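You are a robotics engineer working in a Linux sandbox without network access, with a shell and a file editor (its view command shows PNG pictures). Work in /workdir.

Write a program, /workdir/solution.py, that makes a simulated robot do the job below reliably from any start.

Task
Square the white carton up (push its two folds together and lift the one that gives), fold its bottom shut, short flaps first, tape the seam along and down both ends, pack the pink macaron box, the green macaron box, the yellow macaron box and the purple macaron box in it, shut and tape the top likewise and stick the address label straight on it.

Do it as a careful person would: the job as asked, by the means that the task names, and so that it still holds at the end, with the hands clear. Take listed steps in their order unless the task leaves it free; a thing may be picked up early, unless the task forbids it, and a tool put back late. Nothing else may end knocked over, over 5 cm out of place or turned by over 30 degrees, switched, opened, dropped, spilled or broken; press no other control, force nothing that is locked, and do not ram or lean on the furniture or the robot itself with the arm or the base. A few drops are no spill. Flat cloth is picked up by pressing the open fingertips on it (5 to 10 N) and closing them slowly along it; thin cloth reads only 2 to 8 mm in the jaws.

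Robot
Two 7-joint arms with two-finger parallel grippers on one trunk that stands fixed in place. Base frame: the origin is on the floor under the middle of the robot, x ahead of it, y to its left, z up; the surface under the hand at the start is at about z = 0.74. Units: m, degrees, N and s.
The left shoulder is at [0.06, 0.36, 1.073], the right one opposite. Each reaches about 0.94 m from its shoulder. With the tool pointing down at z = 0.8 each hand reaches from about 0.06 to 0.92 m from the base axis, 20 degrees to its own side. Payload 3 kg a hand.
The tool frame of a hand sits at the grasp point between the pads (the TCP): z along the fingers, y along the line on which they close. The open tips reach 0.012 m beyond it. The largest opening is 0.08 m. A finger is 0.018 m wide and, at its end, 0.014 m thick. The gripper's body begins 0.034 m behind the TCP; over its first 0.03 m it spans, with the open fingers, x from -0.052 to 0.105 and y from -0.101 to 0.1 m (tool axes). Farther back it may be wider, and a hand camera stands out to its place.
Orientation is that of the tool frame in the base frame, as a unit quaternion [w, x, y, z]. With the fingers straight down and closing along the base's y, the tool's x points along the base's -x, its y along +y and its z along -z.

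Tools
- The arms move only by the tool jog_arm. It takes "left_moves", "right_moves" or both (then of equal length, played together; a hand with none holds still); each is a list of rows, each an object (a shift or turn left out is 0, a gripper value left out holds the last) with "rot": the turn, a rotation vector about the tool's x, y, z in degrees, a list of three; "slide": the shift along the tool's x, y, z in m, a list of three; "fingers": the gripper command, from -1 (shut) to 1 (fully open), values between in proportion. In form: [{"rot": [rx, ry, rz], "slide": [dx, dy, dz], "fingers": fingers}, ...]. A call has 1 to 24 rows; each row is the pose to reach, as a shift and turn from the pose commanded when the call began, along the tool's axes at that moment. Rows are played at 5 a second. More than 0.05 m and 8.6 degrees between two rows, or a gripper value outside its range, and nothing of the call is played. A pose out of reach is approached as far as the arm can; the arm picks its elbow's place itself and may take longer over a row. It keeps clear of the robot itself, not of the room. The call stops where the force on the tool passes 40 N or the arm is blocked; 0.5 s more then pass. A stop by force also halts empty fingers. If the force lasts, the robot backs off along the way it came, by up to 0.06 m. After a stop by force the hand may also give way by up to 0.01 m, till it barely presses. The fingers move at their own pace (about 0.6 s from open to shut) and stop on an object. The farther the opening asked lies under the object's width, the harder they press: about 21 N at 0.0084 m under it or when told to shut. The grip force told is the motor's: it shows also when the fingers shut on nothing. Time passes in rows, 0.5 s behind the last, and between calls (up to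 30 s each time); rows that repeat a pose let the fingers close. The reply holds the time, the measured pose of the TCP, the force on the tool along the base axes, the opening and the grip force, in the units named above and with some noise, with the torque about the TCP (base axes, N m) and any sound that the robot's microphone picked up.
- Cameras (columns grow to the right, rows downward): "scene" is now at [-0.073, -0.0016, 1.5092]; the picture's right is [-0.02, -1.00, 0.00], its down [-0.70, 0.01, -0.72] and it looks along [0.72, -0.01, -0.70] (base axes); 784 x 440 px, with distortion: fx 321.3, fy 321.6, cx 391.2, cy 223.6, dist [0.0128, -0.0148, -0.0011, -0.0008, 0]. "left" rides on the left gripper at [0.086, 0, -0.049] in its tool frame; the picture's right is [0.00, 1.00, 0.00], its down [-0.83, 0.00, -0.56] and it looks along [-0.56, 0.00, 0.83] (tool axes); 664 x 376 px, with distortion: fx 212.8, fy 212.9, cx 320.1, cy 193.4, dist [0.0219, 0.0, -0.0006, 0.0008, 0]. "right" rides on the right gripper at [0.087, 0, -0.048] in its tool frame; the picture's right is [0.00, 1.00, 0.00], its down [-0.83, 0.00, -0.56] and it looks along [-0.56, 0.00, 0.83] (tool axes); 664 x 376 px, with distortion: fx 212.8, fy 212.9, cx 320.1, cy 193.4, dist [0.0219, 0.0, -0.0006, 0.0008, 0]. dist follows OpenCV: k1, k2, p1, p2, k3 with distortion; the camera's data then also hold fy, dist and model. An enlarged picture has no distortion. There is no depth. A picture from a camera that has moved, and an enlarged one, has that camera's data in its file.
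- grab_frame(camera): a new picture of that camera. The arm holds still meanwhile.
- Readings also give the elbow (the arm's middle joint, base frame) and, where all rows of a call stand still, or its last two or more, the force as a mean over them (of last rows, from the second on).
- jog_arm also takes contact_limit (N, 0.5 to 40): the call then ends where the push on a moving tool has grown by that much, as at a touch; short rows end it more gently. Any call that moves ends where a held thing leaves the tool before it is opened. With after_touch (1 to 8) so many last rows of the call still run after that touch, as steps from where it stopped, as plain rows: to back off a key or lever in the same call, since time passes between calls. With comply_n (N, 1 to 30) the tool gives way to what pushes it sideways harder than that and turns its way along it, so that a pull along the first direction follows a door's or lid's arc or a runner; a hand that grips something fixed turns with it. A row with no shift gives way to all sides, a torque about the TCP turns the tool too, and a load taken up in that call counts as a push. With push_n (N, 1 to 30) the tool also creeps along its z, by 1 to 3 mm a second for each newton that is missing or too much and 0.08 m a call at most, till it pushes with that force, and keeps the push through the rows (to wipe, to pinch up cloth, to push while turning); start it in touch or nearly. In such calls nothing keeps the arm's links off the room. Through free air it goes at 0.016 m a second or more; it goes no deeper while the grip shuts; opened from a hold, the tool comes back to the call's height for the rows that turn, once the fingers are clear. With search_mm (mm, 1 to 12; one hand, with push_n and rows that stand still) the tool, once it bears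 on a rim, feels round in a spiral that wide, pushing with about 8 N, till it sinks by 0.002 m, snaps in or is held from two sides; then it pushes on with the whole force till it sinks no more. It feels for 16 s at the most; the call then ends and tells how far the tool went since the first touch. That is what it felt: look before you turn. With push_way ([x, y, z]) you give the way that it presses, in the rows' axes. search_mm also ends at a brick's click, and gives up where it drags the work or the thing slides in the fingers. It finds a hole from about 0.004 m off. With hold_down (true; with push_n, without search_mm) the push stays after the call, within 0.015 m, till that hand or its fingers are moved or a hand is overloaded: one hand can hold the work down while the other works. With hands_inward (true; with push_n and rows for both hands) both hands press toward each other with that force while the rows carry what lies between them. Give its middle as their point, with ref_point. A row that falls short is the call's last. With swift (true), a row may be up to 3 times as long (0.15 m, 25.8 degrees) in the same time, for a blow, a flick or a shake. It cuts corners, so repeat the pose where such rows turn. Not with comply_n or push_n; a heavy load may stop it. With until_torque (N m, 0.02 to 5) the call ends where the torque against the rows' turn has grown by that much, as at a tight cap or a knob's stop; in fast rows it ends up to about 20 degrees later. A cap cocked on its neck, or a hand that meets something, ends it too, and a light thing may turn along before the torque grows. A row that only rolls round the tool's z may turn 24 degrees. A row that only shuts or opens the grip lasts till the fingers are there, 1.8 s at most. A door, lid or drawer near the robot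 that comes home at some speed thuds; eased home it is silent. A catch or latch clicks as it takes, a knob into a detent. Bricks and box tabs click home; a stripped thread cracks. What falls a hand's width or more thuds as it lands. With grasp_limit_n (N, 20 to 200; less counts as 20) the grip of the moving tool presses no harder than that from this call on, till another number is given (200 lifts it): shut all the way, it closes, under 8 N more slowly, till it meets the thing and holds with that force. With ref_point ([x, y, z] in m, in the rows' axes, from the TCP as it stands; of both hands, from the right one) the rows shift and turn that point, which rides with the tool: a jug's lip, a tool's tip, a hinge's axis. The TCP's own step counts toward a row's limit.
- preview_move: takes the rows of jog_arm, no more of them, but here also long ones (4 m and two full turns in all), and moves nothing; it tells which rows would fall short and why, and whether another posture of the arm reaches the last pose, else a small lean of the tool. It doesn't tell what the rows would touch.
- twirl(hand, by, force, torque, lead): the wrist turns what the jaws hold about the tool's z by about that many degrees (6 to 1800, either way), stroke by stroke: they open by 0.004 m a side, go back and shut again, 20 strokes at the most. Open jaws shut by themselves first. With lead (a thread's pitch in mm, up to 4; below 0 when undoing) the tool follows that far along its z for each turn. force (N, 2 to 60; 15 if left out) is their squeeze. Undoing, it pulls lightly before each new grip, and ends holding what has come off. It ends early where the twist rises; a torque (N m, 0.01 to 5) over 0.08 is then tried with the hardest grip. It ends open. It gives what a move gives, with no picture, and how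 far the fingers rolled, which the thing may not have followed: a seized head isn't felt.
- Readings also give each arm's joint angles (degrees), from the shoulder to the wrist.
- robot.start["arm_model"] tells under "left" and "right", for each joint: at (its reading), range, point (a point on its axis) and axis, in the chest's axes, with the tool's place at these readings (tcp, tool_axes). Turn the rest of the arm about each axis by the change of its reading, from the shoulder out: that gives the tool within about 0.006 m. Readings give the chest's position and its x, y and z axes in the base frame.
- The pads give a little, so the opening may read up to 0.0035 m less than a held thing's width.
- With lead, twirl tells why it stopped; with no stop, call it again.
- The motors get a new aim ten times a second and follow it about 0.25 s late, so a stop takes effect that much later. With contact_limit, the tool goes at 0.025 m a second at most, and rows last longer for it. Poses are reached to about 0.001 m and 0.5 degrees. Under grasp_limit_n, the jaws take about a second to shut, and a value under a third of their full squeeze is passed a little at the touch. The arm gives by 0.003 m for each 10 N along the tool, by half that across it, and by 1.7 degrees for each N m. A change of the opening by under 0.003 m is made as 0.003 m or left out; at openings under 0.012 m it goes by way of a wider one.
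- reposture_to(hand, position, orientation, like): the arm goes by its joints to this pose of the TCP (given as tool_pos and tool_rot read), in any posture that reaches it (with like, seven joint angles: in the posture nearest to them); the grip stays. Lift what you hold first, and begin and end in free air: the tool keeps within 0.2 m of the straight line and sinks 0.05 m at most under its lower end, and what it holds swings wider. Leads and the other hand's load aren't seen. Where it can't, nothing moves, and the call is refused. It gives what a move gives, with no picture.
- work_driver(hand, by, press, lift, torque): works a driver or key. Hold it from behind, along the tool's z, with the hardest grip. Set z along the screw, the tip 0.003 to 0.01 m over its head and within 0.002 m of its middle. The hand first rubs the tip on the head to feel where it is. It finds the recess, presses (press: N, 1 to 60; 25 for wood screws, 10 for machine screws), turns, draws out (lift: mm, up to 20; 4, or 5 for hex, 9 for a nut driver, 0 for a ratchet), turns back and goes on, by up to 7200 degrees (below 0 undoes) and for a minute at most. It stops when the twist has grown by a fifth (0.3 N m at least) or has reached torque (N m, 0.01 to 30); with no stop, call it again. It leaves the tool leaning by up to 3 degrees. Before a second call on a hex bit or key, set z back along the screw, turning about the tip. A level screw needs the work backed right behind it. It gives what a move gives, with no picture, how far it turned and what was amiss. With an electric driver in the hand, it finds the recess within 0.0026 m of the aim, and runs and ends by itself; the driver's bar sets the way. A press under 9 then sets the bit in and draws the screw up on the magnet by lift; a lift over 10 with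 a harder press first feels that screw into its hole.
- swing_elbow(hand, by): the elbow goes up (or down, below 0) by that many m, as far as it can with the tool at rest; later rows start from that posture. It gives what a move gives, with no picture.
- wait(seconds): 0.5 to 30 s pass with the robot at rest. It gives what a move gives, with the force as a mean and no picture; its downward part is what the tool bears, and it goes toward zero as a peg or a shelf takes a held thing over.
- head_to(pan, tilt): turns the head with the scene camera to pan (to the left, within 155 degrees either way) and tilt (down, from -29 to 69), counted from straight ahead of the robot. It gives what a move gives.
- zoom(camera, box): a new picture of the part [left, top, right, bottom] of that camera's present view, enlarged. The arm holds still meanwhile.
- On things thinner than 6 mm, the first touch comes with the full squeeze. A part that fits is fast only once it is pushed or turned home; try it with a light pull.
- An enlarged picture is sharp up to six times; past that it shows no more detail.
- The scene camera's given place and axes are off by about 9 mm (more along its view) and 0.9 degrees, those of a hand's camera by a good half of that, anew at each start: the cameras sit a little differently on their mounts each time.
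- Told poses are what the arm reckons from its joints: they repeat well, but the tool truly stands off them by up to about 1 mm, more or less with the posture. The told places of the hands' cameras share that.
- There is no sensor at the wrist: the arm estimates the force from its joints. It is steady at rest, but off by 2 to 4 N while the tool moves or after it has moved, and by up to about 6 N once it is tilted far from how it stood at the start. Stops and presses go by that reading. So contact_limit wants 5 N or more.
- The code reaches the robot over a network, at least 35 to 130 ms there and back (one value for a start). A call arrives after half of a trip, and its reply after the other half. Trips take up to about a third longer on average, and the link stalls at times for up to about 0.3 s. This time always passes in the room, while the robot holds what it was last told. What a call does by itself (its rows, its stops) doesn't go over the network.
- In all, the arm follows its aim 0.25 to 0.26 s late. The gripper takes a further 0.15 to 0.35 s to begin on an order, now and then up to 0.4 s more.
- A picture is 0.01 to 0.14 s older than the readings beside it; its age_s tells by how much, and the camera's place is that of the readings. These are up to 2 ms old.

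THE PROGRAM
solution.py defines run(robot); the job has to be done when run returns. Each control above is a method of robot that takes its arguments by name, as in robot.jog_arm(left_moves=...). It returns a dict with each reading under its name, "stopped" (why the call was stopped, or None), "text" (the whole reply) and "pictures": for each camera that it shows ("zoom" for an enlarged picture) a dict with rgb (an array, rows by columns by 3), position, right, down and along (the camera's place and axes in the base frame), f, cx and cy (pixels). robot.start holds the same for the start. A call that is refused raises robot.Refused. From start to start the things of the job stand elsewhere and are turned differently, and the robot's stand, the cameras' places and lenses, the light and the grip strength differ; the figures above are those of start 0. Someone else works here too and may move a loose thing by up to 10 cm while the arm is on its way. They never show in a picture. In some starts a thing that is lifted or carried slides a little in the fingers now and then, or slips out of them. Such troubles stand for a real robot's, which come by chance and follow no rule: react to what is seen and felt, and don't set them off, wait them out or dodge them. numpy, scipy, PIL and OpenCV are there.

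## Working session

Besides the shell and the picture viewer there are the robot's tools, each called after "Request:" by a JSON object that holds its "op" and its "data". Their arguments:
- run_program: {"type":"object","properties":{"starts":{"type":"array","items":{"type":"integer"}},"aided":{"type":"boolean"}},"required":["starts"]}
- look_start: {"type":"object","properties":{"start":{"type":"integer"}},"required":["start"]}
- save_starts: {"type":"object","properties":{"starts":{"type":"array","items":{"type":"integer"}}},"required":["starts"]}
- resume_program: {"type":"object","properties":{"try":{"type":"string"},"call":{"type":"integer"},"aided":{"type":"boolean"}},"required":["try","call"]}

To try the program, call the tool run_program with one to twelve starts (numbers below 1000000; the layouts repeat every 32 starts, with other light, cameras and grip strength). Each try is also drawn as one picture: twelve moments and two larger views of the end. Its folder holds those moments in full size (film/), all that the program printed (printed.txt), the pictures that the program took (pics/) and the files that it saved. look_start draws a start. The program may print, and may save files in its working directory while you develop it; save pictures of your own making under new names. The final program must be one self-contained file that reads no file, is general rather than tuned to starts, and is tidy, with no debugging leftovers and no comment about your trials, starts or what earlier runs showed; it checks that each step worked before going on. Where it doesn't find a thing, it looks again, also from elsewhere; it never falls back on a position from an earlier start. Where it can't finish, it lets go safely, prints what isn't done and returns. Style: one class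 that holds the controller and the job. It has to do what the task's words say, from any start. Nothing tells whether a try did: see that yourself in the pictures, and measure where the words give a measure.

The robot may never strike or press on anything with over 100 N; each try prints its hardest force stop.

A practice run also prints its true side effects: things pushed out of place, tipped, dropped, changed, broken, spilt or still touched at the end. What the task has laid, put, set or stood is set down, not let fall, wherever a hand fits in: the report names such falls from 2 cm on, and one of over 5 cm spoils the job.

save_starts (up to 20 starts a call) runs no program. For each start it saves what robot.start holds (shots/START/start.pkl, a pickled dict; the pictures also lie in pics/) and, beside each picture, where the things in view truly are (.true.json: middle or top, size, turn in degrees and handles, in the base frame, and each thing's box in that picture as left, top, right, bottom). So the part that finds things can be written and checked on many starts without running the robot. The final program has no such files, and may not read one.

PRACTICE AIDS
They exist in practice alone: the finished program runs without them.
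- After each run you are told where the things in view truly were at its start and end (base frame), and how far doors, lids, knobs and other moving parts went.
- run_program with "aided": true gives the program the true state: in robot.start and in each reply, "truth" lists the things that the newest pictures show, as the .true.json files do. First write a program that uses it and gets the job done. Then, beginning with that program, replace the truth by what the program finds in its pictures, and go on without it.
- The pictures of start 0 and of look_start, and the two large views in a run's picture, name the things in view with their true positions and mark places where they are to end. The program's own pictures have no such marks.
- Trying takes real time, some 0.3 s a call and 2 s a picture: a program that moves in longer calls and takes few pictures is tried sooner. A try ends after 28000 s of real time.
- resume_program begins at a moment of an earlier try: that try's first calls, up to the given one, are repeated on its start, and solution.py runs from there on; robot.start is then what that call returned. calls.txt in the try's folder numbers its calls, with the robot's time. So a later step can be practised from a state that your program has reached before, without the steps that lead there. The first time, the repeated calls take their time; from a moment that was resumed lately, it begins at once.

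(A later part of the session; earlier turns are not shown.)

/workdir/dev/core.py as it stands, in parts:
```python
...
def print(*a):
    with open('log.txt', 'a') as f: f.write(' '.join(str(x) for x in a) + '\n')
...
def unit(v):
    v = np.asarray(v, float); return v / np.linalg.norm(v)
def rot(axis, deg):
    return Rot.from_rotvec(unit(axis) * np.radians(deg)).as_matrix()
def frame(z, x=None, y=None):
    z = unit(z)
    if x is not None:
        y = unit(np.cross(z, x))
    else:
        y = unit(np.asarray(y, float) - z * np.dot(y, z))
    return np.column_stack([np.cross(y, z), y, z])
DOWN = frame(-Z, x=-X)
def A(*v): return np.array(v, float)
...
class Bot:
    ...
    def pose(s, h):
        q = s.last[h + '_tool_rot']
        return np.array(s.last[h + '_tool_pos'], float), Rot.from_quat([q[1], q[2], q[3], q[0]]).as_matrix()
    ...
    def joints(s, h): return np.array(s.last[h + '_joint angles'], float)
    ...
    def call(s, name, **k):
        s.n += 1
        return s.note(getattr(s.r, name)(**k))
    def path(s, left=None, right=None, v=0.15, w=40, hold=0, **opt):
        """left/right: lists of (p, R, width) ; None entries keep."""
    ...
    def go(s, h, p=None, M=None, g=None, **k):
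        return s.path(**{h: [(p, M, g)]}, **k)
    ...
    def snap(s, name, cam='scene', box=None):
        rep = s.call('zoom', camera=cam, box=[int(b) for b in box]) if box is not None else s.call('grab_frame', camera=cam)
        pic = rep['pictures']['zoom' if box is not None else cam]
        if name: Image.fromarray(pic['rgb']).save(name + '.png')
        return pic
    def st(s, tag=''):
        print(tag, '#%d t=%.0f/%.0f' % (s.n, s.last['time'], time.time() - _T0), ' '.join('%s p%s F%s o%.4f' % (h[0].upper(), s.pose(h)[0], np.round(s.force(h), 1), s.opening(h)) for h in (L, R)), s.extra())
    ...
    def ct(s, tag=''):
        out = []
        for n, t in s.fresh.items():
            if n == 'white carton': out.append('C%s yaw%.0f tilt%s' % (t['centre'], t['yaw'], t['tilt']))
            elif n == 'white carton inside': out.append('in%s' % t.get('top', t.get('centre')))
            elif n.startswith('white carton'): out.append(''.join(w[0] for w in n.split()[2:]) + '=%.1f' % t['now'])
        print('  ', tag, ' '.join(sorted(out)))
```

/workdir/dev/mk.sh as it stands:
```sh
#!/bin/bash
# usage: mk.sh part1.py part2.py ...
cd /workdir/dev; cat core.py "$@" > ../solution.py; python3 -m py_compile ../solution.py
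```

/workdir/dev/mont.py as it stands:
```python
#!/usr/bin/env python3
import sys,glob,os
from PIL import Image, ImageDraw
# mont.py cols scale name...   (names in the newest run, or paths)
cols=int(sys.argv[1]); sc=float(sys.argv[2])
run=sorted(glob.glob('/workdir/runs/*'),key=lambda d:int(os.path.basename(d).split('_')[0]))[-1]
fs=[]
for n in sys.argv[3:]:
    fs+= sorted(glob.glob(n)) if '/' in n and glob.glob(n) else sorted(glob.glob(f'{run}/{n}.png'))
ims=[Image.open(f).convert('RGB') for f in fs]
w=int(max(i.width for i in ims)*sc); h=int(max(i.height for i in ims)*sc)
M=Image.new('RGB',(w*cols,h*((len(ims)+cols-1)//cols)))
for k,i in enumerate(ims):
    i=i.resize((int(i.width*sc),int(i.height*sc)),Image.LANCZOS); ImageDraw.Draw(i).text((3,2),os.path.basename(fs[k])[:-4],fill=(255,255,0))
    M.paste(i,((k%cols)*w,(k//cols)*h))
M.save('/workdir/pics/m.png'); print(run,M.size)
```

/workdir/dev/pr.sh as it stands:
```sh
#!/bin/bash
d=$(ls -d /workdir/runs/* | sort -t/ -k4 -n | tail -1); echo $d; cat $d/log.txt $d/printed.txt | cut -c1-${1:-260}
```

```bash
cd /workdir/dev; ./pr.sh; ./mont.py 2 1 'f?'; tail -3 ../runs/006*/calls.txt
```

```text
/workdir/runs/007_start12
    C[0.542, 0.111, 0.749] yaw-92 tilt4 bbf=0.0 btf=0.0 bw=175.4 fbf=0.0 in[0.492, 0.108, 0.831] lbf=0.0 ltf=0.0 lw=4.6 rbf=-0.0
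 #1 t=20/44 L p[0.546 0.235 0.77 ] F[-2.5 27.2 -0.2] o0.0000 R p[ 0.5326 -0.172   0.7526] F[  0.7 -28.4  -0.9] o0.0000 taken
th7 #2 t=21/47 L p[0.5461 0.234  0.7799] F[-1.1 27.1 -0.7] o0.0000 R p[ 0.5326 -0.172   0.7526] F[  0.6 -28.1  -1.3] o0.0000 
    C[0.542, 0.111, 0.754] yaw-92 tilt6 bbf=0.0 btf=0.0 bw=172.9 fbf=0.0 in[0.492, 0.104, 0.836] lbf=0.0 ltf=0.0 lw=7.1 rbf=-0.0
th10 #3 t=22/50 L p[0.5457 0.233  0.7923] F[-0.6 24.3  1. ] o0.0000 R p[ 0.5327 -0.1715  0.7524] F[  0.2 -26.   -1.3] o0.0000 
    C[0.541, 0.111, 0.76] yaw-92 tilt9 bbf=0.0 btf=0.0 bw=169.7 fbf=0.0 in[0.491, 0.1, 0.841] lbf=0.0 ltf=0.0 lw=10.3 rbf=-0.0
th14 #4 t=23/52 L p[0.546  0.2306 0.8094] F[-0.4 21.4  2.3] o0.0000 R p[ 0.5325 -0.1708  0.7525] F[  0.  -24.6  -2. ] o0.0000 
    C[0.542, 0.11, 0.769] yaw-92 tilt14 bbf=0.0 btf=0.0 bw=165.4 fbf=0.0 in[0.491, 0.093, 0.848] lbf=0.0 ltf=0.0 lw=14.6 rbf=-0.0
th18 #5 t=24/54 L p[0.5458 0.2266 0.8253] F[-1.6 22.   4.5] o0.0000 R p[ 0.5325 -0.1708  0.7524] F[  0.2 -24.7  -1.8] o0.0000 
    C[0.542, 0.109, 0.777] yaw-92 tilt18 bbf=0.0 btf=0.0 bw=161.2 fbf=0.0 in[0.491, 0.086, 0.855] lbf=0.0 ltf=0.0 lw=18.8 rbf=-0.0
th22 #6 t=25/57 L p[0.5456 0.2214 0.8409] F[-0.7 21.2  6.1] o0.0000 R p[ 0.5325 -0.1705  0.7525] F[  0.6 -23.7  -2. ] o0.0000 
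    C[0.541, 0.107, 0.785] yaw-92 tilt22 bbf=0.0 btf=0.0 bw=157.1 fbf=0.0 in[0.491, 0.078, 0.861] lbf=0.0 ltf=0.0 lw=22.9 rbf=0.0
th26 #7 t=26/60 L p[0.5455 0.2154 0.8559] F[-0.1 18.   7.2] o0.0000 R p[ 0.5322 -0.1697  0.7522] F[  0.2 -22.5  -1.7] o0.0000 
    C[0.541, 0.104, 0.792] yaw-92 tilt26 bbf=0.0 btf=0.0 bw=153.0 fbf=0.0 in[0.49, 0.07, 0.866] lbf=0.0 ltf=0.0 lw=27.0 rbf=0.0
th30 #8 t=28/63 L p[0.5453 0.2086 0.8704] F[-0.9 17.9  7.9] o0.0000 R p[ 0.5322 -0.1692  0.7522] F[  0.5 -21.6  -1.4] o0.0000 
    C[0.541, 0.101, 0.8] yaw-92 tilt30 bbf=0.0 btf=0.0 bw=148.8 fbf=0.0 in[0.49, 0.062, 0.87] lbf=0.0 ltf=0.0 lw=31.2 rbf=0.0
rel #10 t=30/69 L p[0.5453 0.251  0.8669] F[-1.2 -0.8  0. ] o0.0000 R p[ 0.5321 -0.1603  0.7552] F[ 1.2  1.  -0.1] o0.0000 heard: thud
    C[0.541, 0.127, 0.742] yaw-92 tilt0 bbf=0.0 btf=0.0 bw=173.1 ftf=-0.0 in[0.491, 0.129, 0.824] lbf=0.3 ltf=0.3 lw=6.9 rbf=0.0
    C[0.541, 0.127, 0.742] yaw-92 tilt0 bbf=0.0 btf=0.0 bw=173.1 ftf=-0.0 in[0.491, 0.129, 0.824] lbf=0.3 ltf=0.3 lw=6.9 rbf=0.0
/workdir/runs/007_start12 (1568, 443)
16 18.9 s jog_arm
17 19.7 s jog_arm
18 19.9 s zoom
```

View /workdir/pics/m.png

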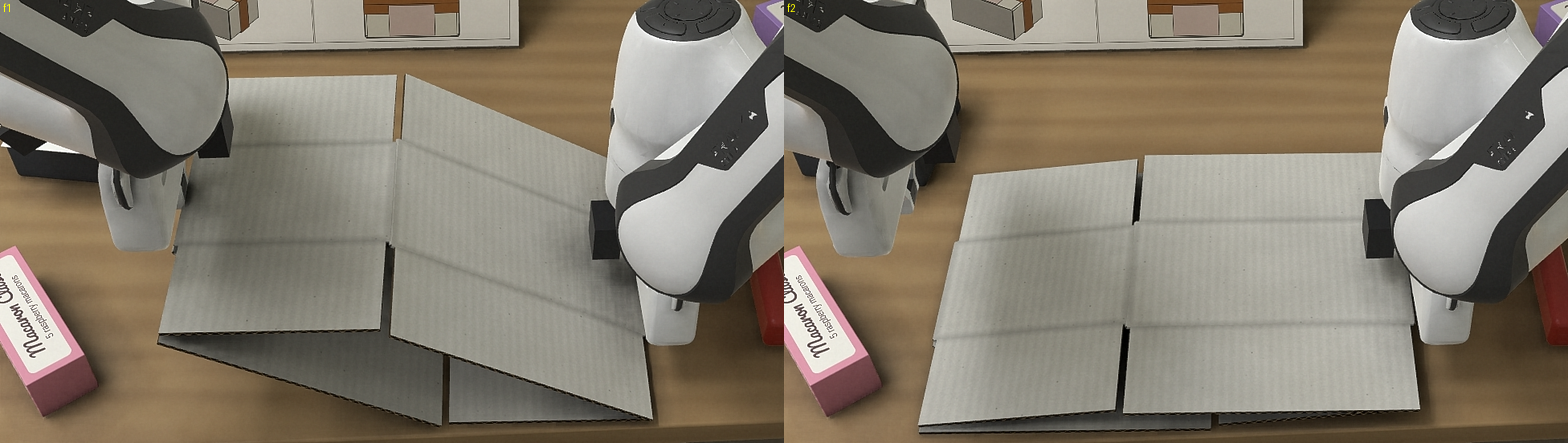

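```bash
cd /workdir/dev; cat >> core.py <<'EOF'
def project(pic, P):
    P = np.atleast_2d(P) - pic['position']
    z = P @ pic['along']; x = P @ pic['right'] / z; y = P @ pic['down'] / z
    if 'dist' in pic:
        k1, k2, p1, p2, k3 = pic['dist']; r2 = x * x + y * y; s = 1 + r2 * (k1 + r2 * (k2 + r2 * k3))
        x, y = x * s + 2 * p1 * x * y + p2 * (r2 + 2 * x * x), y * s + p1 * (r2 + 2 * y * y) + 2 * p2 * x * y
    return np.column_stack([pic['f'] * x + pic['cx'], pic.get('fy', pic['f']) * y + pic['cy']])
def ortho(pic, o, ex, ey, xr, yr, res=0.0005, name=None, grid=0.01):
    xs = np.arange(xr[0], xr[1], res); ys = np.arange(yr[0], yr[1], res)
    U, V = np.meshgrid(xs, ys)
    uv = project(pic, o + U.reshape(-1, 1) * ex + V.reshape(-1, 1) * ey).astype(np.float32)
    im = cv2.remap(pic['rgb'], uv[:, 0].reshape(U.shape), uv[:, 1].reshape(U.shape), cv2.INTER_LINEAR)
    if grid:
        ov = im.copy()
        for k in range(int(np.ceil(xr[0] / grid)), int(xr[1] / grid) + 1):
            c = int(round((k * grid - xr[0]) / res)); cv2.line(ov, (c, 0), (c, 9999), (255, 0, 0) if k == 0 else (0, 0, 255) if k % 5 == 0 else (0, 200, 255), 1)
        for k in range(int(np.ceil(yr[0] / grid)), int(yr[1] / grid) + 1):
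            c = int(round((k * grid - yr[0]) / res)); cv2.line(ov, (0, c), (9999, c), (255, 0, 0) if k == 0 else (0, 0, 255) if k % 5 == 0 else (0, 200, 255), 1)
        im = cv2.addWeighted(im, .7, ov, .3, 0)
    if name: Image.fromarray(im).save(name + '.png')
    return im
def zoom_on(b, name, P, half, cam='scene', ref=None):
    ref = ref or b.r.start['pictures'][cam]
    c = project(ref, P)[0]; r = ref['f'] * half / ((P - ref['position']) @ ref['along'])
    H, W = ref['rgb'].shape[:2]
    return b.snap(name, cam, [max(0, c[0] - r), max(0, c[1] - r), min(W, c[0] + r), min(H, c[1] + r)])
EOF
cat > e4.py <<'EOF'
def run(robot):
    b = Bot(robot)
    ref=robot.start['pictures']['scene']; eye=ref['position']
    P=A(.60,0.03,1.0); d=unit(P-eye)
    zt=unit(np.cross(d,np.cross(Y,d)))
    b.go(L,A(.4,.5,1.15),DOWN,v=.24)
    M=frame(zt,x=-d); b.go(R,P,M,.03,v=.24,hold=3); b.st(); print(b.joints(R))
    pic=zoom_on(b,None,P-zt*.07,.14); p,M=b.pose(R); ortho(pic,p,M[:,2],M[:,1],(-.25,.03),(-.13,.13),name='h0',res=.0004)
    M=frame(zt,y=-d); b.go(R,P,M,v=.24,hold=2); b.st(); print(b.joints(R))
    pic=zoom_on(b,None,P-zt*.07,.14); p,M=b.pose(R); ortho(pic,p,M[:,2],M[:,0],(-.25,.03),(-.13,.13),name='h1',res=.0004)
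    pic=zoom_on(b,None,P-zt*.02,.04); ortho(pic,p,M[:,2],M[:,0],(-.07,.03),(-.045,.045),name='h3',res=.00015)
    M=frame(zt,x=d); b.go(R,P,M,v=.24,hold=2); b.st(); print(b.joints(R))
    pic=zoom_on(b,None,P-zt*.02,.045); p,M=b.pose(R); ortho(pic,p,M[:,2],M[:,1],(-.07,.03),(-.045,.045),name='h2',res=.00015)
EOF
./mk.sh e4.py
```

```text
(no output)
```

Request:
{"op": "run_program", "data": {"starts": [12,3,6]}}

```text
start 12: the program ran to its end; ended at 14 s after 8 calls; force stops 0; side effects: none; picture: runs/008_start12/film.png
truly, at the start (base frame, m): white carton middle [0.64, 0.111, 0.742], turned -92.0 degrees; pink macaron box middle [0.496, 0.338, 0.762], turned 34.0 degrees; white carton inside top [0.59, 0.113, 0.823], turned -92.0 degrees; green macaron box middle [0.671, 0.499, 0.762], turned 156.0 degrees; yellow macaron box middle [0.539, -0.418, 0.762], turned -178.0 degrees; purple macaron box middle [0.859, -0.394, 0.762], turned -66.0 degrees; address label middle [0.703, 0.334, 0.815], turned -100.0 degrees; white carton left bottom flap middle [0.549, 0.15, 0.748], turned to 0.0 degrees (shut 90.0, open 0.0); white carton front bottom flap middle [0.543, 0.115, 0.742], turned to 0.0 degrees (shut 90.0, open 0.0); red tape gun middle [0.608, -0.247, 0.769], turned -2.0 degrees; white carton left wall middle [0.641, 0.146, 0.748], turned to 2.0 degrees (shut 90.0, open 0.0); label feeder middle [0.729, 0.329, 0.777], turned -100.0 degrees; white carton back bottom flap middle [0.538, -0.045, 0.751], turned to 0.0 degrees (shut 90.0, open 0.0); white carton back wall middle [0.634, -0.049, 0.751], turned to 178.0 degrees (shut 90.0, open 0.0); white carton left top flap middle [0.733, 0.143, 0.748], turned to 0.0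 degrees (shut 90.0, open 0.0); white carton front top flap middle [0.736, 0.107, 0.742], turned to 0.0 degrees (shut 90.0, open 0.0)
truly, at the end (base frame, m): white carton middle [0.64, 0.111, 0.742], turned -92.0 degrees; pink macaron box middle [0.496, 0.338, 0.762], turned 34.0 degrees; white carton inside top [0.59, 0.113, 0.823], turned -92.0 degrees; green macaron box middle [0.671, 0.499, 0.762], turned 156.0 degrees; yellow macaron box middle [0.539, -0.418, 0.762], turned -178.0 degrees; purple macaron box middle [0.859, -0.394, 0.762], turned -66.0 degrees; address label middle [0.703, 0.334, 0.815], turned -100.0 degrees; white carton back wall middle [0.634, -0.049, 0.751], turned to 178.0 degrees (shut 90.0, open 0.0); white carton back bottom flap middle [0.538, -0.045, 0.751], turned to 0.0 degrees (shut 90.0, open 0.0); white carton front bottom flap middle [0.543, 0.115, 0.742], turned to 0.0 degrees (shut 90.0, open 0.0); white carton left wall middle [0.641, 0.146, 0.748], turned to 2.0 degrees (shut 90.0, open 0.0); white carton left bottom flap middle [0.549, 0.15, 0.748], turned to 0.0 degrees (shut 90.0, open 0.0); white carton back top flap middle [0.73, -0.052, 0.751], turned to 0.0 degrees (shut 90.0, open 0.0); white carton front top flap middle [0.736, 0.107, 0.742], turned to 0.0 degrees (shut 90.0, open 0.0); white carton left top flap middle [0.733, 0.143, 0.748], turned to 0.0 degrees (shut 90.0, open 0.0); red tape gun middle [0.608, -0.247, 0.769], turned -2.0 degrees
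truly, parts that move: white carton left bottom flap turns from 90 (shut) to 0 (open) degrees: 0 at the start, 0 to 0 on the way, 0 at the end; white carton front bottom flap turns from 90 (shut) to 0 (open) degrees: 0 at the start, 0 to 0 on the way, 0 at the end; white carton left wall turns from 90 (shut) to 0 (open) degrees: 2 at the start, 2 to 2 on the way, 2 at the end; white carton back bottom flap turns from 90 (shut) to 0 (open) degrees: 0 at the start, 0 to 0 on the way, 0 at the end; white carton back wall turns from 90 (shut) to 0 (open) degrees: 178 at the start, 178 to 178 on the way, 178 at the end; white carton left top flap turns from 90 (shut) to 0 (open) degrees: 0 at the start, 0 to 0 on the way, 0 at the end; white carton front top flap turns from 90 (shut) to 0 (open) degrees: 0 at the start, 0 to 0 on the way, 0 at the end; white carton back top flap turns from 90 (shut) to 0 (open) degrees: 0 at the start, 0 to 0 on the way, 0 at the end

start 3: the program ran to its end; ended at 13 s after 8 calls; force stops 0; side effects: none; picture: runs/008_start3/film.png
truly, at the start (base frame, m): white carton middle [0.695, 0.13, 0.742], turned -90.0 degrees; pink macaron box middle [0.625, 0.312, 0.762], turned 1.0 degrees; white carton inside top [0.645, 0.13, 0.823], turned -90.0 degrees; green macaron box middle [0.65, 0.408, 0.762], turned -164.0 degrees; yellow macaron box middle [0.643, -0.419, 0.762], turned -48.0 degrees; purple macaron box middle [0.776, -0.431, 0.762], turned 90.0 degrees; address label middle [0.805, 0.35, 0.815], turned -90.0 degrees; white carton back bottom flap middle [0.599, -0.03, 0.751], turned to 0.0 degrees (shut 90.0, open 0.0); red tape gun middle [0.714, -0.251, 0.769], turned 2.0 degrees; white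 carton back wall middle [0.695, -0.03, 0.751], turned to 178.0 degrees (shut 90.0, open 0.0); white carton left bottom flap middle [0.602, 0.165, 0.748], turned to 0.0 degrees (shut 90.0, open 0.0); white carton back top flap middle [0.791, -0.03, 0.751], turned to 0.0 degrees (shut 90.0, open 0.0); white carton front bottom flap middle [0.599, 0.13, 0.742], turned to 0.0 degrees (shut 90.0, open 0.0); white carton left wall middle [0.695, 0.165, 0.748], turned to 2.0 degrees (shut 90.0, open 0.0)
truly, at the end (base frame, m): white carton middle [0.695, 0.13, 0.742], turned -90.0 degrees; pink macaron box middle [0.625, 0.312, 0.762], turned 1.0 degrees; white carton inside top [0.645, 0.13, 0.823], turned -90.0 degrees; green macaron box middle [0.65, 0.408, 0.762], turned -164.0 degrees; yellow macaron box middle [0.643, -0.419, 0.762], turned -48.0 degrees; purple macaron box middle [0.776, -0.431, 0.762], turned 90.0 degrees; address label middle [0.805, 0.35, 0.815], turned -90.0 degrees; white carton back bottom flap middle [0.599, -0.03, 0.751], turned to 0.0 degrees (shut 90.0, open 0.0); white carton back wall middle [0.695, -0.03, 0.751], turned to 178.0 degrees (shut 90.0, open 0.0); white carton front bottom flap middle [0.599, 0.13, 0.742], turned to 0.0 degrees (shut 90.0, open 0.0); white carton left bottom flap middle [0.602, 0.165, 0.748], turned to 0.0 degrees (shut 90.0, open 0.0); white carton left wall middle [0.695, 0.165, 0.748], turned to 2.0 degrees (shut 90.0, open 0.0); white carton back top flap middle [0.791, -0.03, 0.751], turned to 0.0 degrees (shut 90.0, open 0.0); white carton front top flap middle [0.791, 0.13, 0.742], turned to 0.0 degrees (shut 90.0, open 0.0); white carton left top flap middle [0.787, 0.165, 0.748], turned to 0.0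 degrees (shut 90.0, open 0.0); red tape gun middle [0.714, -0.251, 0.769], turned 2.0 degrees
truly, parts that move: white carton back bottom flap turns from 90 (shut) to 0 (open) degrees: 0 at the start, 0 to 0 on the way, 0 at the end; white carton back wall turns from 90 (shut) to 0 (open) degrees: 178 at the start, 178 to 178 on the way, 178 at the end; white carton left bottom flap turns from 90 (shut) to 0 (open) degrees: 0 at the start, 0 to 0 on the way, 0 at the end; white carton back top flap turns from 90 (shut) to 0 (open) degrees: 0 at the start, 0 to 0 on the way, 0 at the end; white carton front bottom flap turns from 90 (shut) to 0 (open) degrees: 0 at the start, 0 to 0 on the way, 0 at the end; white carton left wall turns from 90 (shut) to 0 (open) degrees: 2 at the start, 2 to 2 on the way, 2 at the end; white carton front top flap turns from 90 (shut) to 0 (open) degrees: 0 at the start, 0 to 0 on the way, 0 at the end; white carton left top flap turns from 90 (shut) to 0 (open) degrees: 0 at the start, 0 to 0 on the way, 0 at the end

start 6: the program ran to its end; ended at 14 s after 8 calls; force stops 0; side effects: none; picture: runs/008_start6/film.png
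truly, at the start (base frame, m): white carton middle [0.645, 0.13, 0.742], turned -90.0 degrees; pink macaron box middle [0.624, 0.292, 0.762], turned -8.0 degrees; white carton inside top [0.595, 0.13, 0.823], turned -90.0 degrees; green macaron box middle [0.594, 0.487, 0.762], turned 92.0 degrees; yellow macaron box middle [0.623, -0.404, 0.762], turned 77.0 degrees; purple macaron box middle [0.809, -0.446, 0.762], turned -116.0 degrees; address label middle [0.755, 0.35, 0.815], turned -90.0 degrees; white carton back bottom flap middle [0.549, -0.03, 0.751], turned to 0.0 degrees (shut 90.0, open 0.0); white carton back wall middle [0.645, -0.03, 0.751], turned to 178.0 degrees (shut 90.0, open 0.0); red tape gun middle [0.664, -0.251, 0.769], turned 2.0 degrees; white carton back top flap middle [0.741, -0.03, 0.751], turned to 0.0 degrees (shut 90.0, open 0.0); label feeder middle [0.781, 0.35, 0.777], turned -90.0 degrees; white carton left bottom flap middle [0.553, 0.165, 0.748], turned to 0.0 degrees (shut 90.0, open 0.0); white carton left wall middle [0.645, 0.165, 0.748], turned to 2.0 degrees (shut 90.0, open 0.0); white carton front bottom flap middle [0.549, 0.13, 0.742], turned to 0.0 degrees (shut 90.0, open 0.0); white carton left top flap middle [0.737, 0.165, 0.748], turned to 0.0 degrees (shut 90.0, open 0.0)
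truly, at the end (base frame, m): white carton middle [0.645, 0.13, 0.742], turned -90.0 degrees; pink macaron box middle [0.624, 0.292, 0.762], turned -8.0 degrees; white carton inside top [0.595, 0.13, 0.823], turned -90.0 degrees; green macaron box middle [0.594, 0.487, 0.762], turned 92.0 degrees; yellow macaron box middle [0.623, -0.404, 0.762], turned 77.0 degrees; purple macaron box middle [0.809, -0.446, 0.762], turned -116.0 degrees; address label middle [0.755, 0.35, 0.815], turned -90.0 degrees; white carton back wall middle [0.645, -0.03, 0.751], turned to 178.0 degrees (shut 90.0, open 0.0); white carton back bottom flap middle [0.549, -0.03, 0.751], turned to 0.0 degrees (shut 90.0, open 0.0); white carton front bottom flap middle [0.549, 0.13, 0.742], turned to 0.0 degrees (shut 90.0, open 0.0); white carton left wall middle [0.645, 0.165, 0.748], turned to 2.0 degrees (shut 90.0, open 0.0); white carton left bottom flap middle [0.553, 0.165, 0.748], turned to 0.0 degrees (shut 90.0, open 0.0); white carton back top flap middle [0.741, -0.03, 0.751], turned to 0.0 degrees (shut 90.0, open 0.0); white carton front top flap middle [0.741, 0.13, 0.742], turned to 0.0 degrees (shut 90.0, open 0.0); white carton left top flap middle [0.737, 0.165, 0.748], turned to 0.0 degrees (shut 90.0, open 0.0); red tape gun middle [0.664, -0.251, 0.769], turned 2.0 degrees
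truly, parts that move: white carton back bottom flap turns from 90 (shut) to 0 (open) degrees: 0 at the start, 0 to 0 on the way, 0 at the end; white carton back wall turns from 90 (shut) to 0 (open) degrees: 178 at the start, 178 to 178 on the way, 178 at the end; white carton back top flap turns from 90 (shut) to 0 (open) degrees: 0 at the start, 0 to 0 on the way, 0 at the end; white carton left bottom flap turns from 90 (shut) to 0 (open) degrees: 0 at the start, 0 to 0 on the way, 0 at the end; white carton left wall turns from 90 (shut) to 0 (open) degrees: 2 at the start, 2 to 2 on the way, 2 at the end; white carton front bottom flap turns from 90 (shut) to 0 (open) degrees: 0 at the start, 0 to 0 on the way, 0 at the end; white carton left top flap turns from 90 (shut) to 0 (open) degrees: 0 at the start, 0 to 0 on the way, 0 at the end; white carton front top flap turns from 90 (shut) to 0 (open) degrees: 0 at the start, 0 to 0 on the way, 0 at the end
```

```bash
cd /workdir/dev; ./pr.sh; ./mont.py 2 1 'h?'; ls -la --time-style=full-iso ../runs/*/log.txt | tail -3
```

```text
/workdir/runs/008_start6
 #2 t=6/7 L p[0.4005 0.5003 1.1498] F[ 0.3 -0.3 -0.9] o0.0799 R p[0.6001 0.0303 1.    ] F[ 4.   1.6 -1.3] o0.0301 
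[  2.6  29.4  19.6 113.1  99.7  72.4 -17.2]
 #4 t=10/14 L p[0.4004 0.5003 1.1498] F[ 0.  -0.3 -0.8] o0.0799 R p[0.6002 0.03   1.    ] F[ 4.5  1.5 -0.8] o0.0301 
[   4.2   29.2   17.7  113.   100.    73.3 -107.1]
 #7 t=14/21 L p[0.4004 0.5003 1.1498] F[ 0.1 -0.3 -1.5] o0.0799 R p[0.5997 0.0302 1.0005] F[ 2.8  2.1 -0.8] o0.0301 
[   7.5   28.4   14.2  113.4  101.4   74.3 -196.8]
/workdir/runs/008_start12 (1400, 1300)
-rw-r--r-- 1 agent agent  495 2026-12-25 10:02:49.935628053 +0000 ../runs/008_start12/log.txt
-rw-r--r-- 1 agent agent  488 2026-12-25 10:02:45.867525816 +0000 ../runs/008_start3/log.txt
-rw-r--r-- 1 agent agent  495 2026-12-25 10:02:47.815381910 +0000 ../runs/008_start6/log.txt
```

View /workdir/pics/m.png

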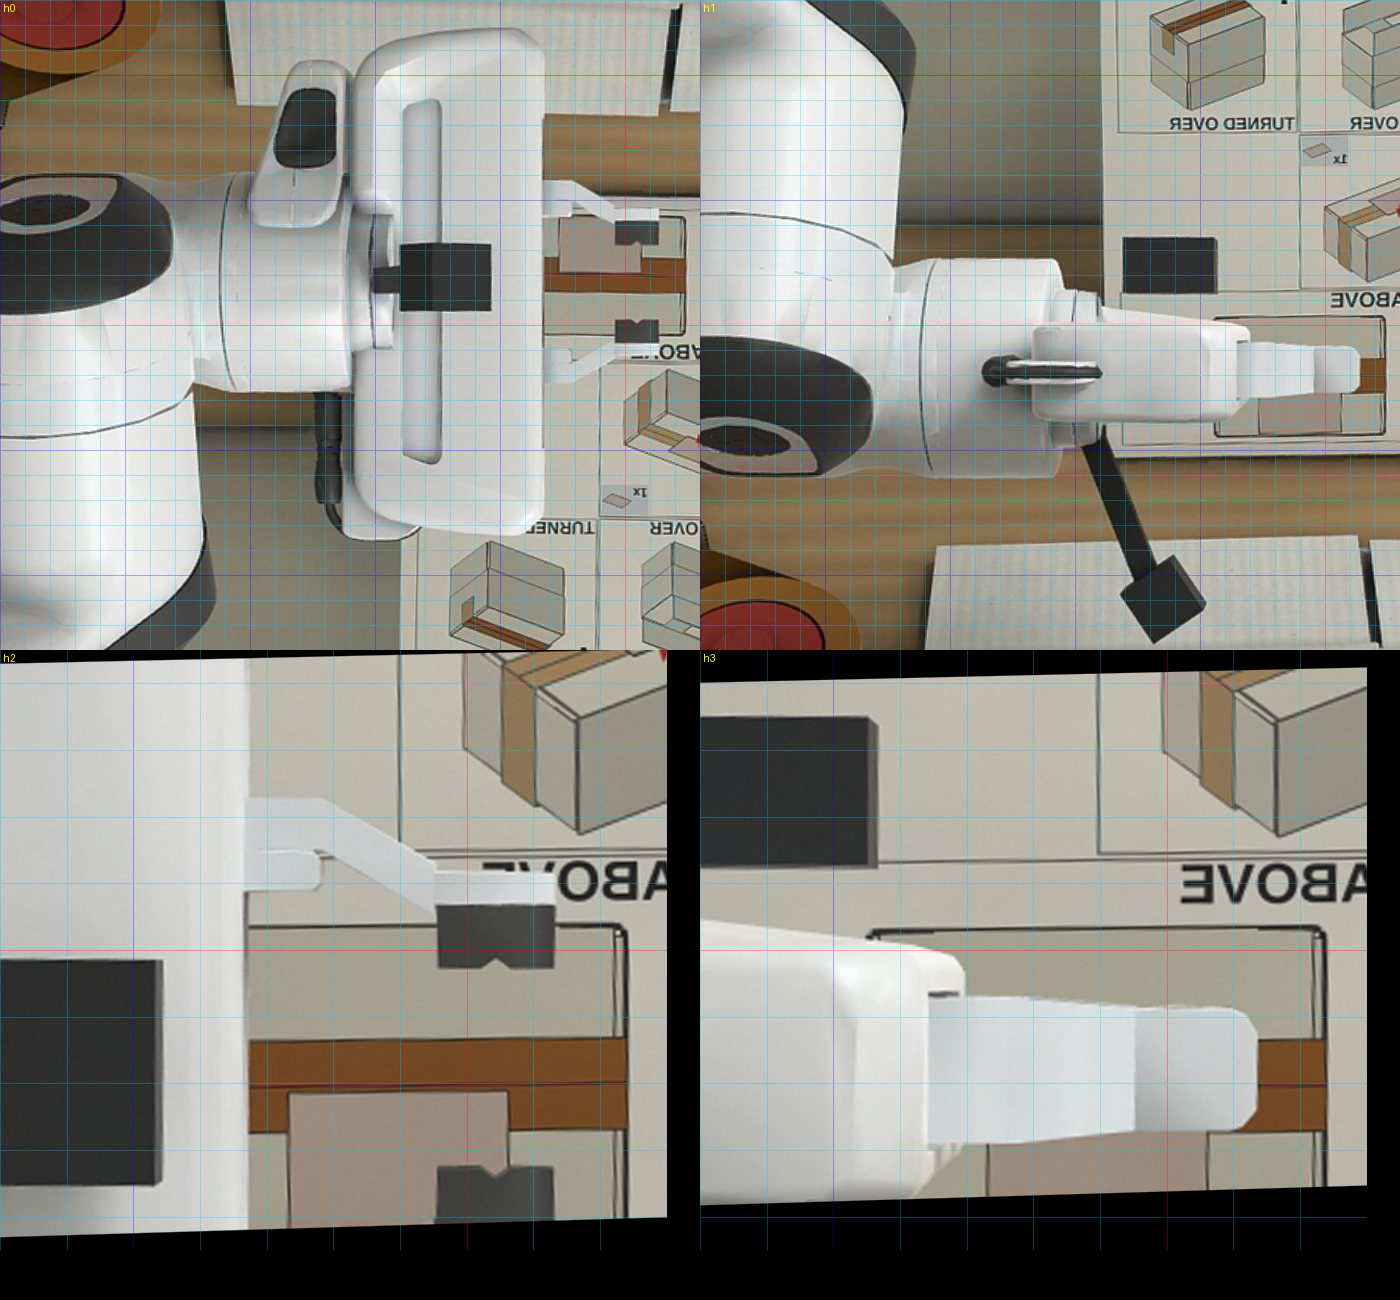

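```bash
cd /workdir
cd dev; cat > e5.py <<'EOF'
import os
LL,WW=.23,.16
def diag(th): return np.sqrt(LL*LL+WW*WW+2*LL*WW*np.cos(np.radians(th)))
def alpha(th): t=np.radians(th); return np.degrees(np.arctan2(LL*np.sin(t),WW+LL*np.cos(t)))
def run(robot):
    b = Bot(robot)
    print(os.getcwd(), os.listdir('.'))
    f=robot.start['pictures']['scene']['f']; 
    var=VAR.get(round(f,1),0); print('f',f,'var',var)
    thmax,hold=[(90,0),(110,0),(125,0),(110,8)][var]
    ML = frame(-Z, x=Y); MR = frame(-Z, x=-Y)
    b.path(left=[(A(.60,.15,1.0),DOWN,.04),(A(.64,.15,.78),ML)], right=[(A(.60,-.09,1.0),DOWN,.04),(A(.63,-.09,.78),MR)],v=.24)
    b.path(left=[(A(.64,.15,.760),)], right=[(A(.63,-.09,.763),)],v=.04)
    b.path(left=[(b.cmd[L][0]+A(-.10,0.02,0),)], right=[(b.cmd[R][0]+A(-.10,0.02,0),)], v=.1)
    b.path(left=[(b.cmd[L][0]+A(0,0,.05),)], right=[(b.cmd[R][0]+A(0,0,.05),)])
    b.snap(None); b.ct(); b.st()
    T=b.truth['white carton']; a=rot(Z,T['yaw'])@X; c=np.array(T['centre']); c[2]=.747; cx=np.cross(Z,a)
    lf=c-a*.115; rf=c+a*.275
    def hands(pl,pr,tl,tr):
        Ml=rot(cx,-tl)@frame(-Z,x=-a); Mr=rot(cx,tr)@frame(-Z,x=a); k=A(-.009,0,.007)
        return (pl-Ml@k,Ml),(pr-Mr@k,Mr)
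    def do(ws,**k):
        hs=[hands(*w) for w in ws]; b.path(left=[h[0] for h in hs],right=[h[1] for h in hs],**k)
    do([(lf-a*.01+Z*.05,rf+a*.01+Z*.05,0,0),(lf-a*.01,rf+a*.01,0,0)],v=.1); b.st('down')
    pr=rf-a*.009-Z*.002
    do([(lf+a*.009,pr,0,0)],v=.02); b.st('push'); b.ct()
    def arc(g): return pr+.372*(-a*np.cos(np.radians(g))+Z*np.sin(np.radians(g)))
    for gs in ((1,2,3,4),(6,8,10),(13,16)):
        do([(arc(g),pr,0,0) for g in gs],v=.03); b.st('arc%d'%gs[-1]); b.ct()
    C=(lf+rf)/2; C[2]=.93
    def air(th,C=C,tl=None):
        D=diag(th)+.004; al=alpha(th)
        return C-a*D/2,C+a*D/2,max(12,al-42),12
    do([air(45)],v=.08); b.st('air45'); b.ct()
    for th in (60,75,90,100,110,118,125):
        if th<=thmax: do([air(th)],v=.04); b.st('air%d'%th); b.ct()
    if hold: b.call('wait',seconds=hold); b.st(); b.ct()
    b.snap('s1')
    C2=C.copy(); C2[2]=.744+WW*np.sin(np.radians(alpha(thmax)))+.002
    do([air(thmax,C2)],v=.04); b.st('low'); b.ct()
    for th in range(thmax-10,thmax-45,-8):
        C2[2]=.744+WW*np.sin(np.radians(alpha(th)))+.002
        do([air(th,C2)],v=.04); b.st('back%d'%th); b.ct()
    do([(C2-a*.22+Z*.1,C2+a*.22+Z*.1,12,12)],v=.1)
    b.snap('s2'); b.ct()
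    b.call('wait',seconds=5); b.ct()
EOF
echo
```

```text
(no output)
```

Request:
{"op": "save_starts", "data": {"starts": [44,76,108,140,172]}}

```text
shots/44: start.pkl, pics/000_scene.true.json, pics/000_right.true.json, pics/000_left.true.json
shots/76: start.pkl, pics/000_scene.true.json, pics/000_right.true.json, pics/000_left.true.json
shots/108: start.pkl, pics/000_scene.true.json, pics/000_right.true.json, pics/000_left.true.json
shots/140: start.pkl, pics/000_scene.true.json, pics/000_right.true.json, pics/000_left.true.json
shots/172: start.pkl, pics/000_scene.true.json, pics/000_right.true.json, pics/000_left.true.json
```

```bash
cd /workdir/dev; python3 - <<'EOF'
import pickle,json
V={}
for i,s in enumerate([12,44,76,108,140,172]):
    st=pickle.load(open(f'../shots/{s}/start.pkl','rb'))
    d=json.load(open(f'../shots/{s}/pics/000_scene.true.json')); k=[k for k in d if isinstance(d[k],list)][0]
    print(s,st['pictures']['scene']['f'],st['left_tool_pos'],[ (x['name'],x['centre']) for x in d[k] if x['name'] in('white carton','red tape gun','pink macaron box')])
    V[round(st['pictures']['scene']['f'],1)]=i
open('core.py','a').write('VAR=%r\n'%V)
EOF
./mk.sh e5.py
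```

```text
12 311.5 [0.474, 0.2995, 0.9842] [('white carton', [0.64, 0.111, 0.742]), ('pink macaron box', [0.496, 0.338, 0.762]), ('red tape gun', [0.608, -0.247, 0.769])]
44 305.3 [0.5606, 0.3859, 1.0829] [('white carton', [0.64, 0.111, 0.742]), ('pink macaron box', [0.496, 0.338, 0.762]), ('red tape gun', [0.608, -0.247, 0.769])]
76 343.6 [0.5444, 0.2909, 1.0818] [('white carton', [0.64, 0.111, 0.742]), ('pink macaron box', [0.496, 0.338, 0.762]), ('red tape gun', [0.608, -0.247, 0.769])]
108 366.9 [0.4994, 0.2369, 0.981] [('pink macaron box', [0.496, 0.338, 0.762]), ('red tape gun', [0.608, -0.247, 0.769])]
140 367.0 [0.5423, 0.3914, 1.0748] [('white carton', [0.64, 0.111, 0.742]), ('pink macaron box', [0.496, 0.338, 0.762]), ('red tape gun', [0.608, -0.247, 0.769])]
172 321.9 [0.3261, 0.6846, 1.0105] [('white carton', [0.64, 0.111, 0.742]), ('pink macaron box', [0.496, 0.338, 0.762]), ('red tape gun', [0.608, -0.247, 0.769])]
```

```bash
cd /workdir/dev; sed -i "s/T=b.truth\['white carton'\]; a=/T=b.fresh.get('white carton',{'yaw':-92,'centre':[.541,.131,0]}); a=/" e5.py; ./mk.sh e5.py; cat > pr.sh <<'EOF'
#!/bin/bash
# all logs of the newest try number
n=$(ls /workdir/runs | cut -d_ -f1 | sort -n | tail -1)
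for d in /workdir/runs/${n}_*${2}; do echo $d; cat $d/log.txt $d/printed.txt 2>/dev/null | cut -c1-${1:-260}; done
EOF
```

```text
(no output)
```

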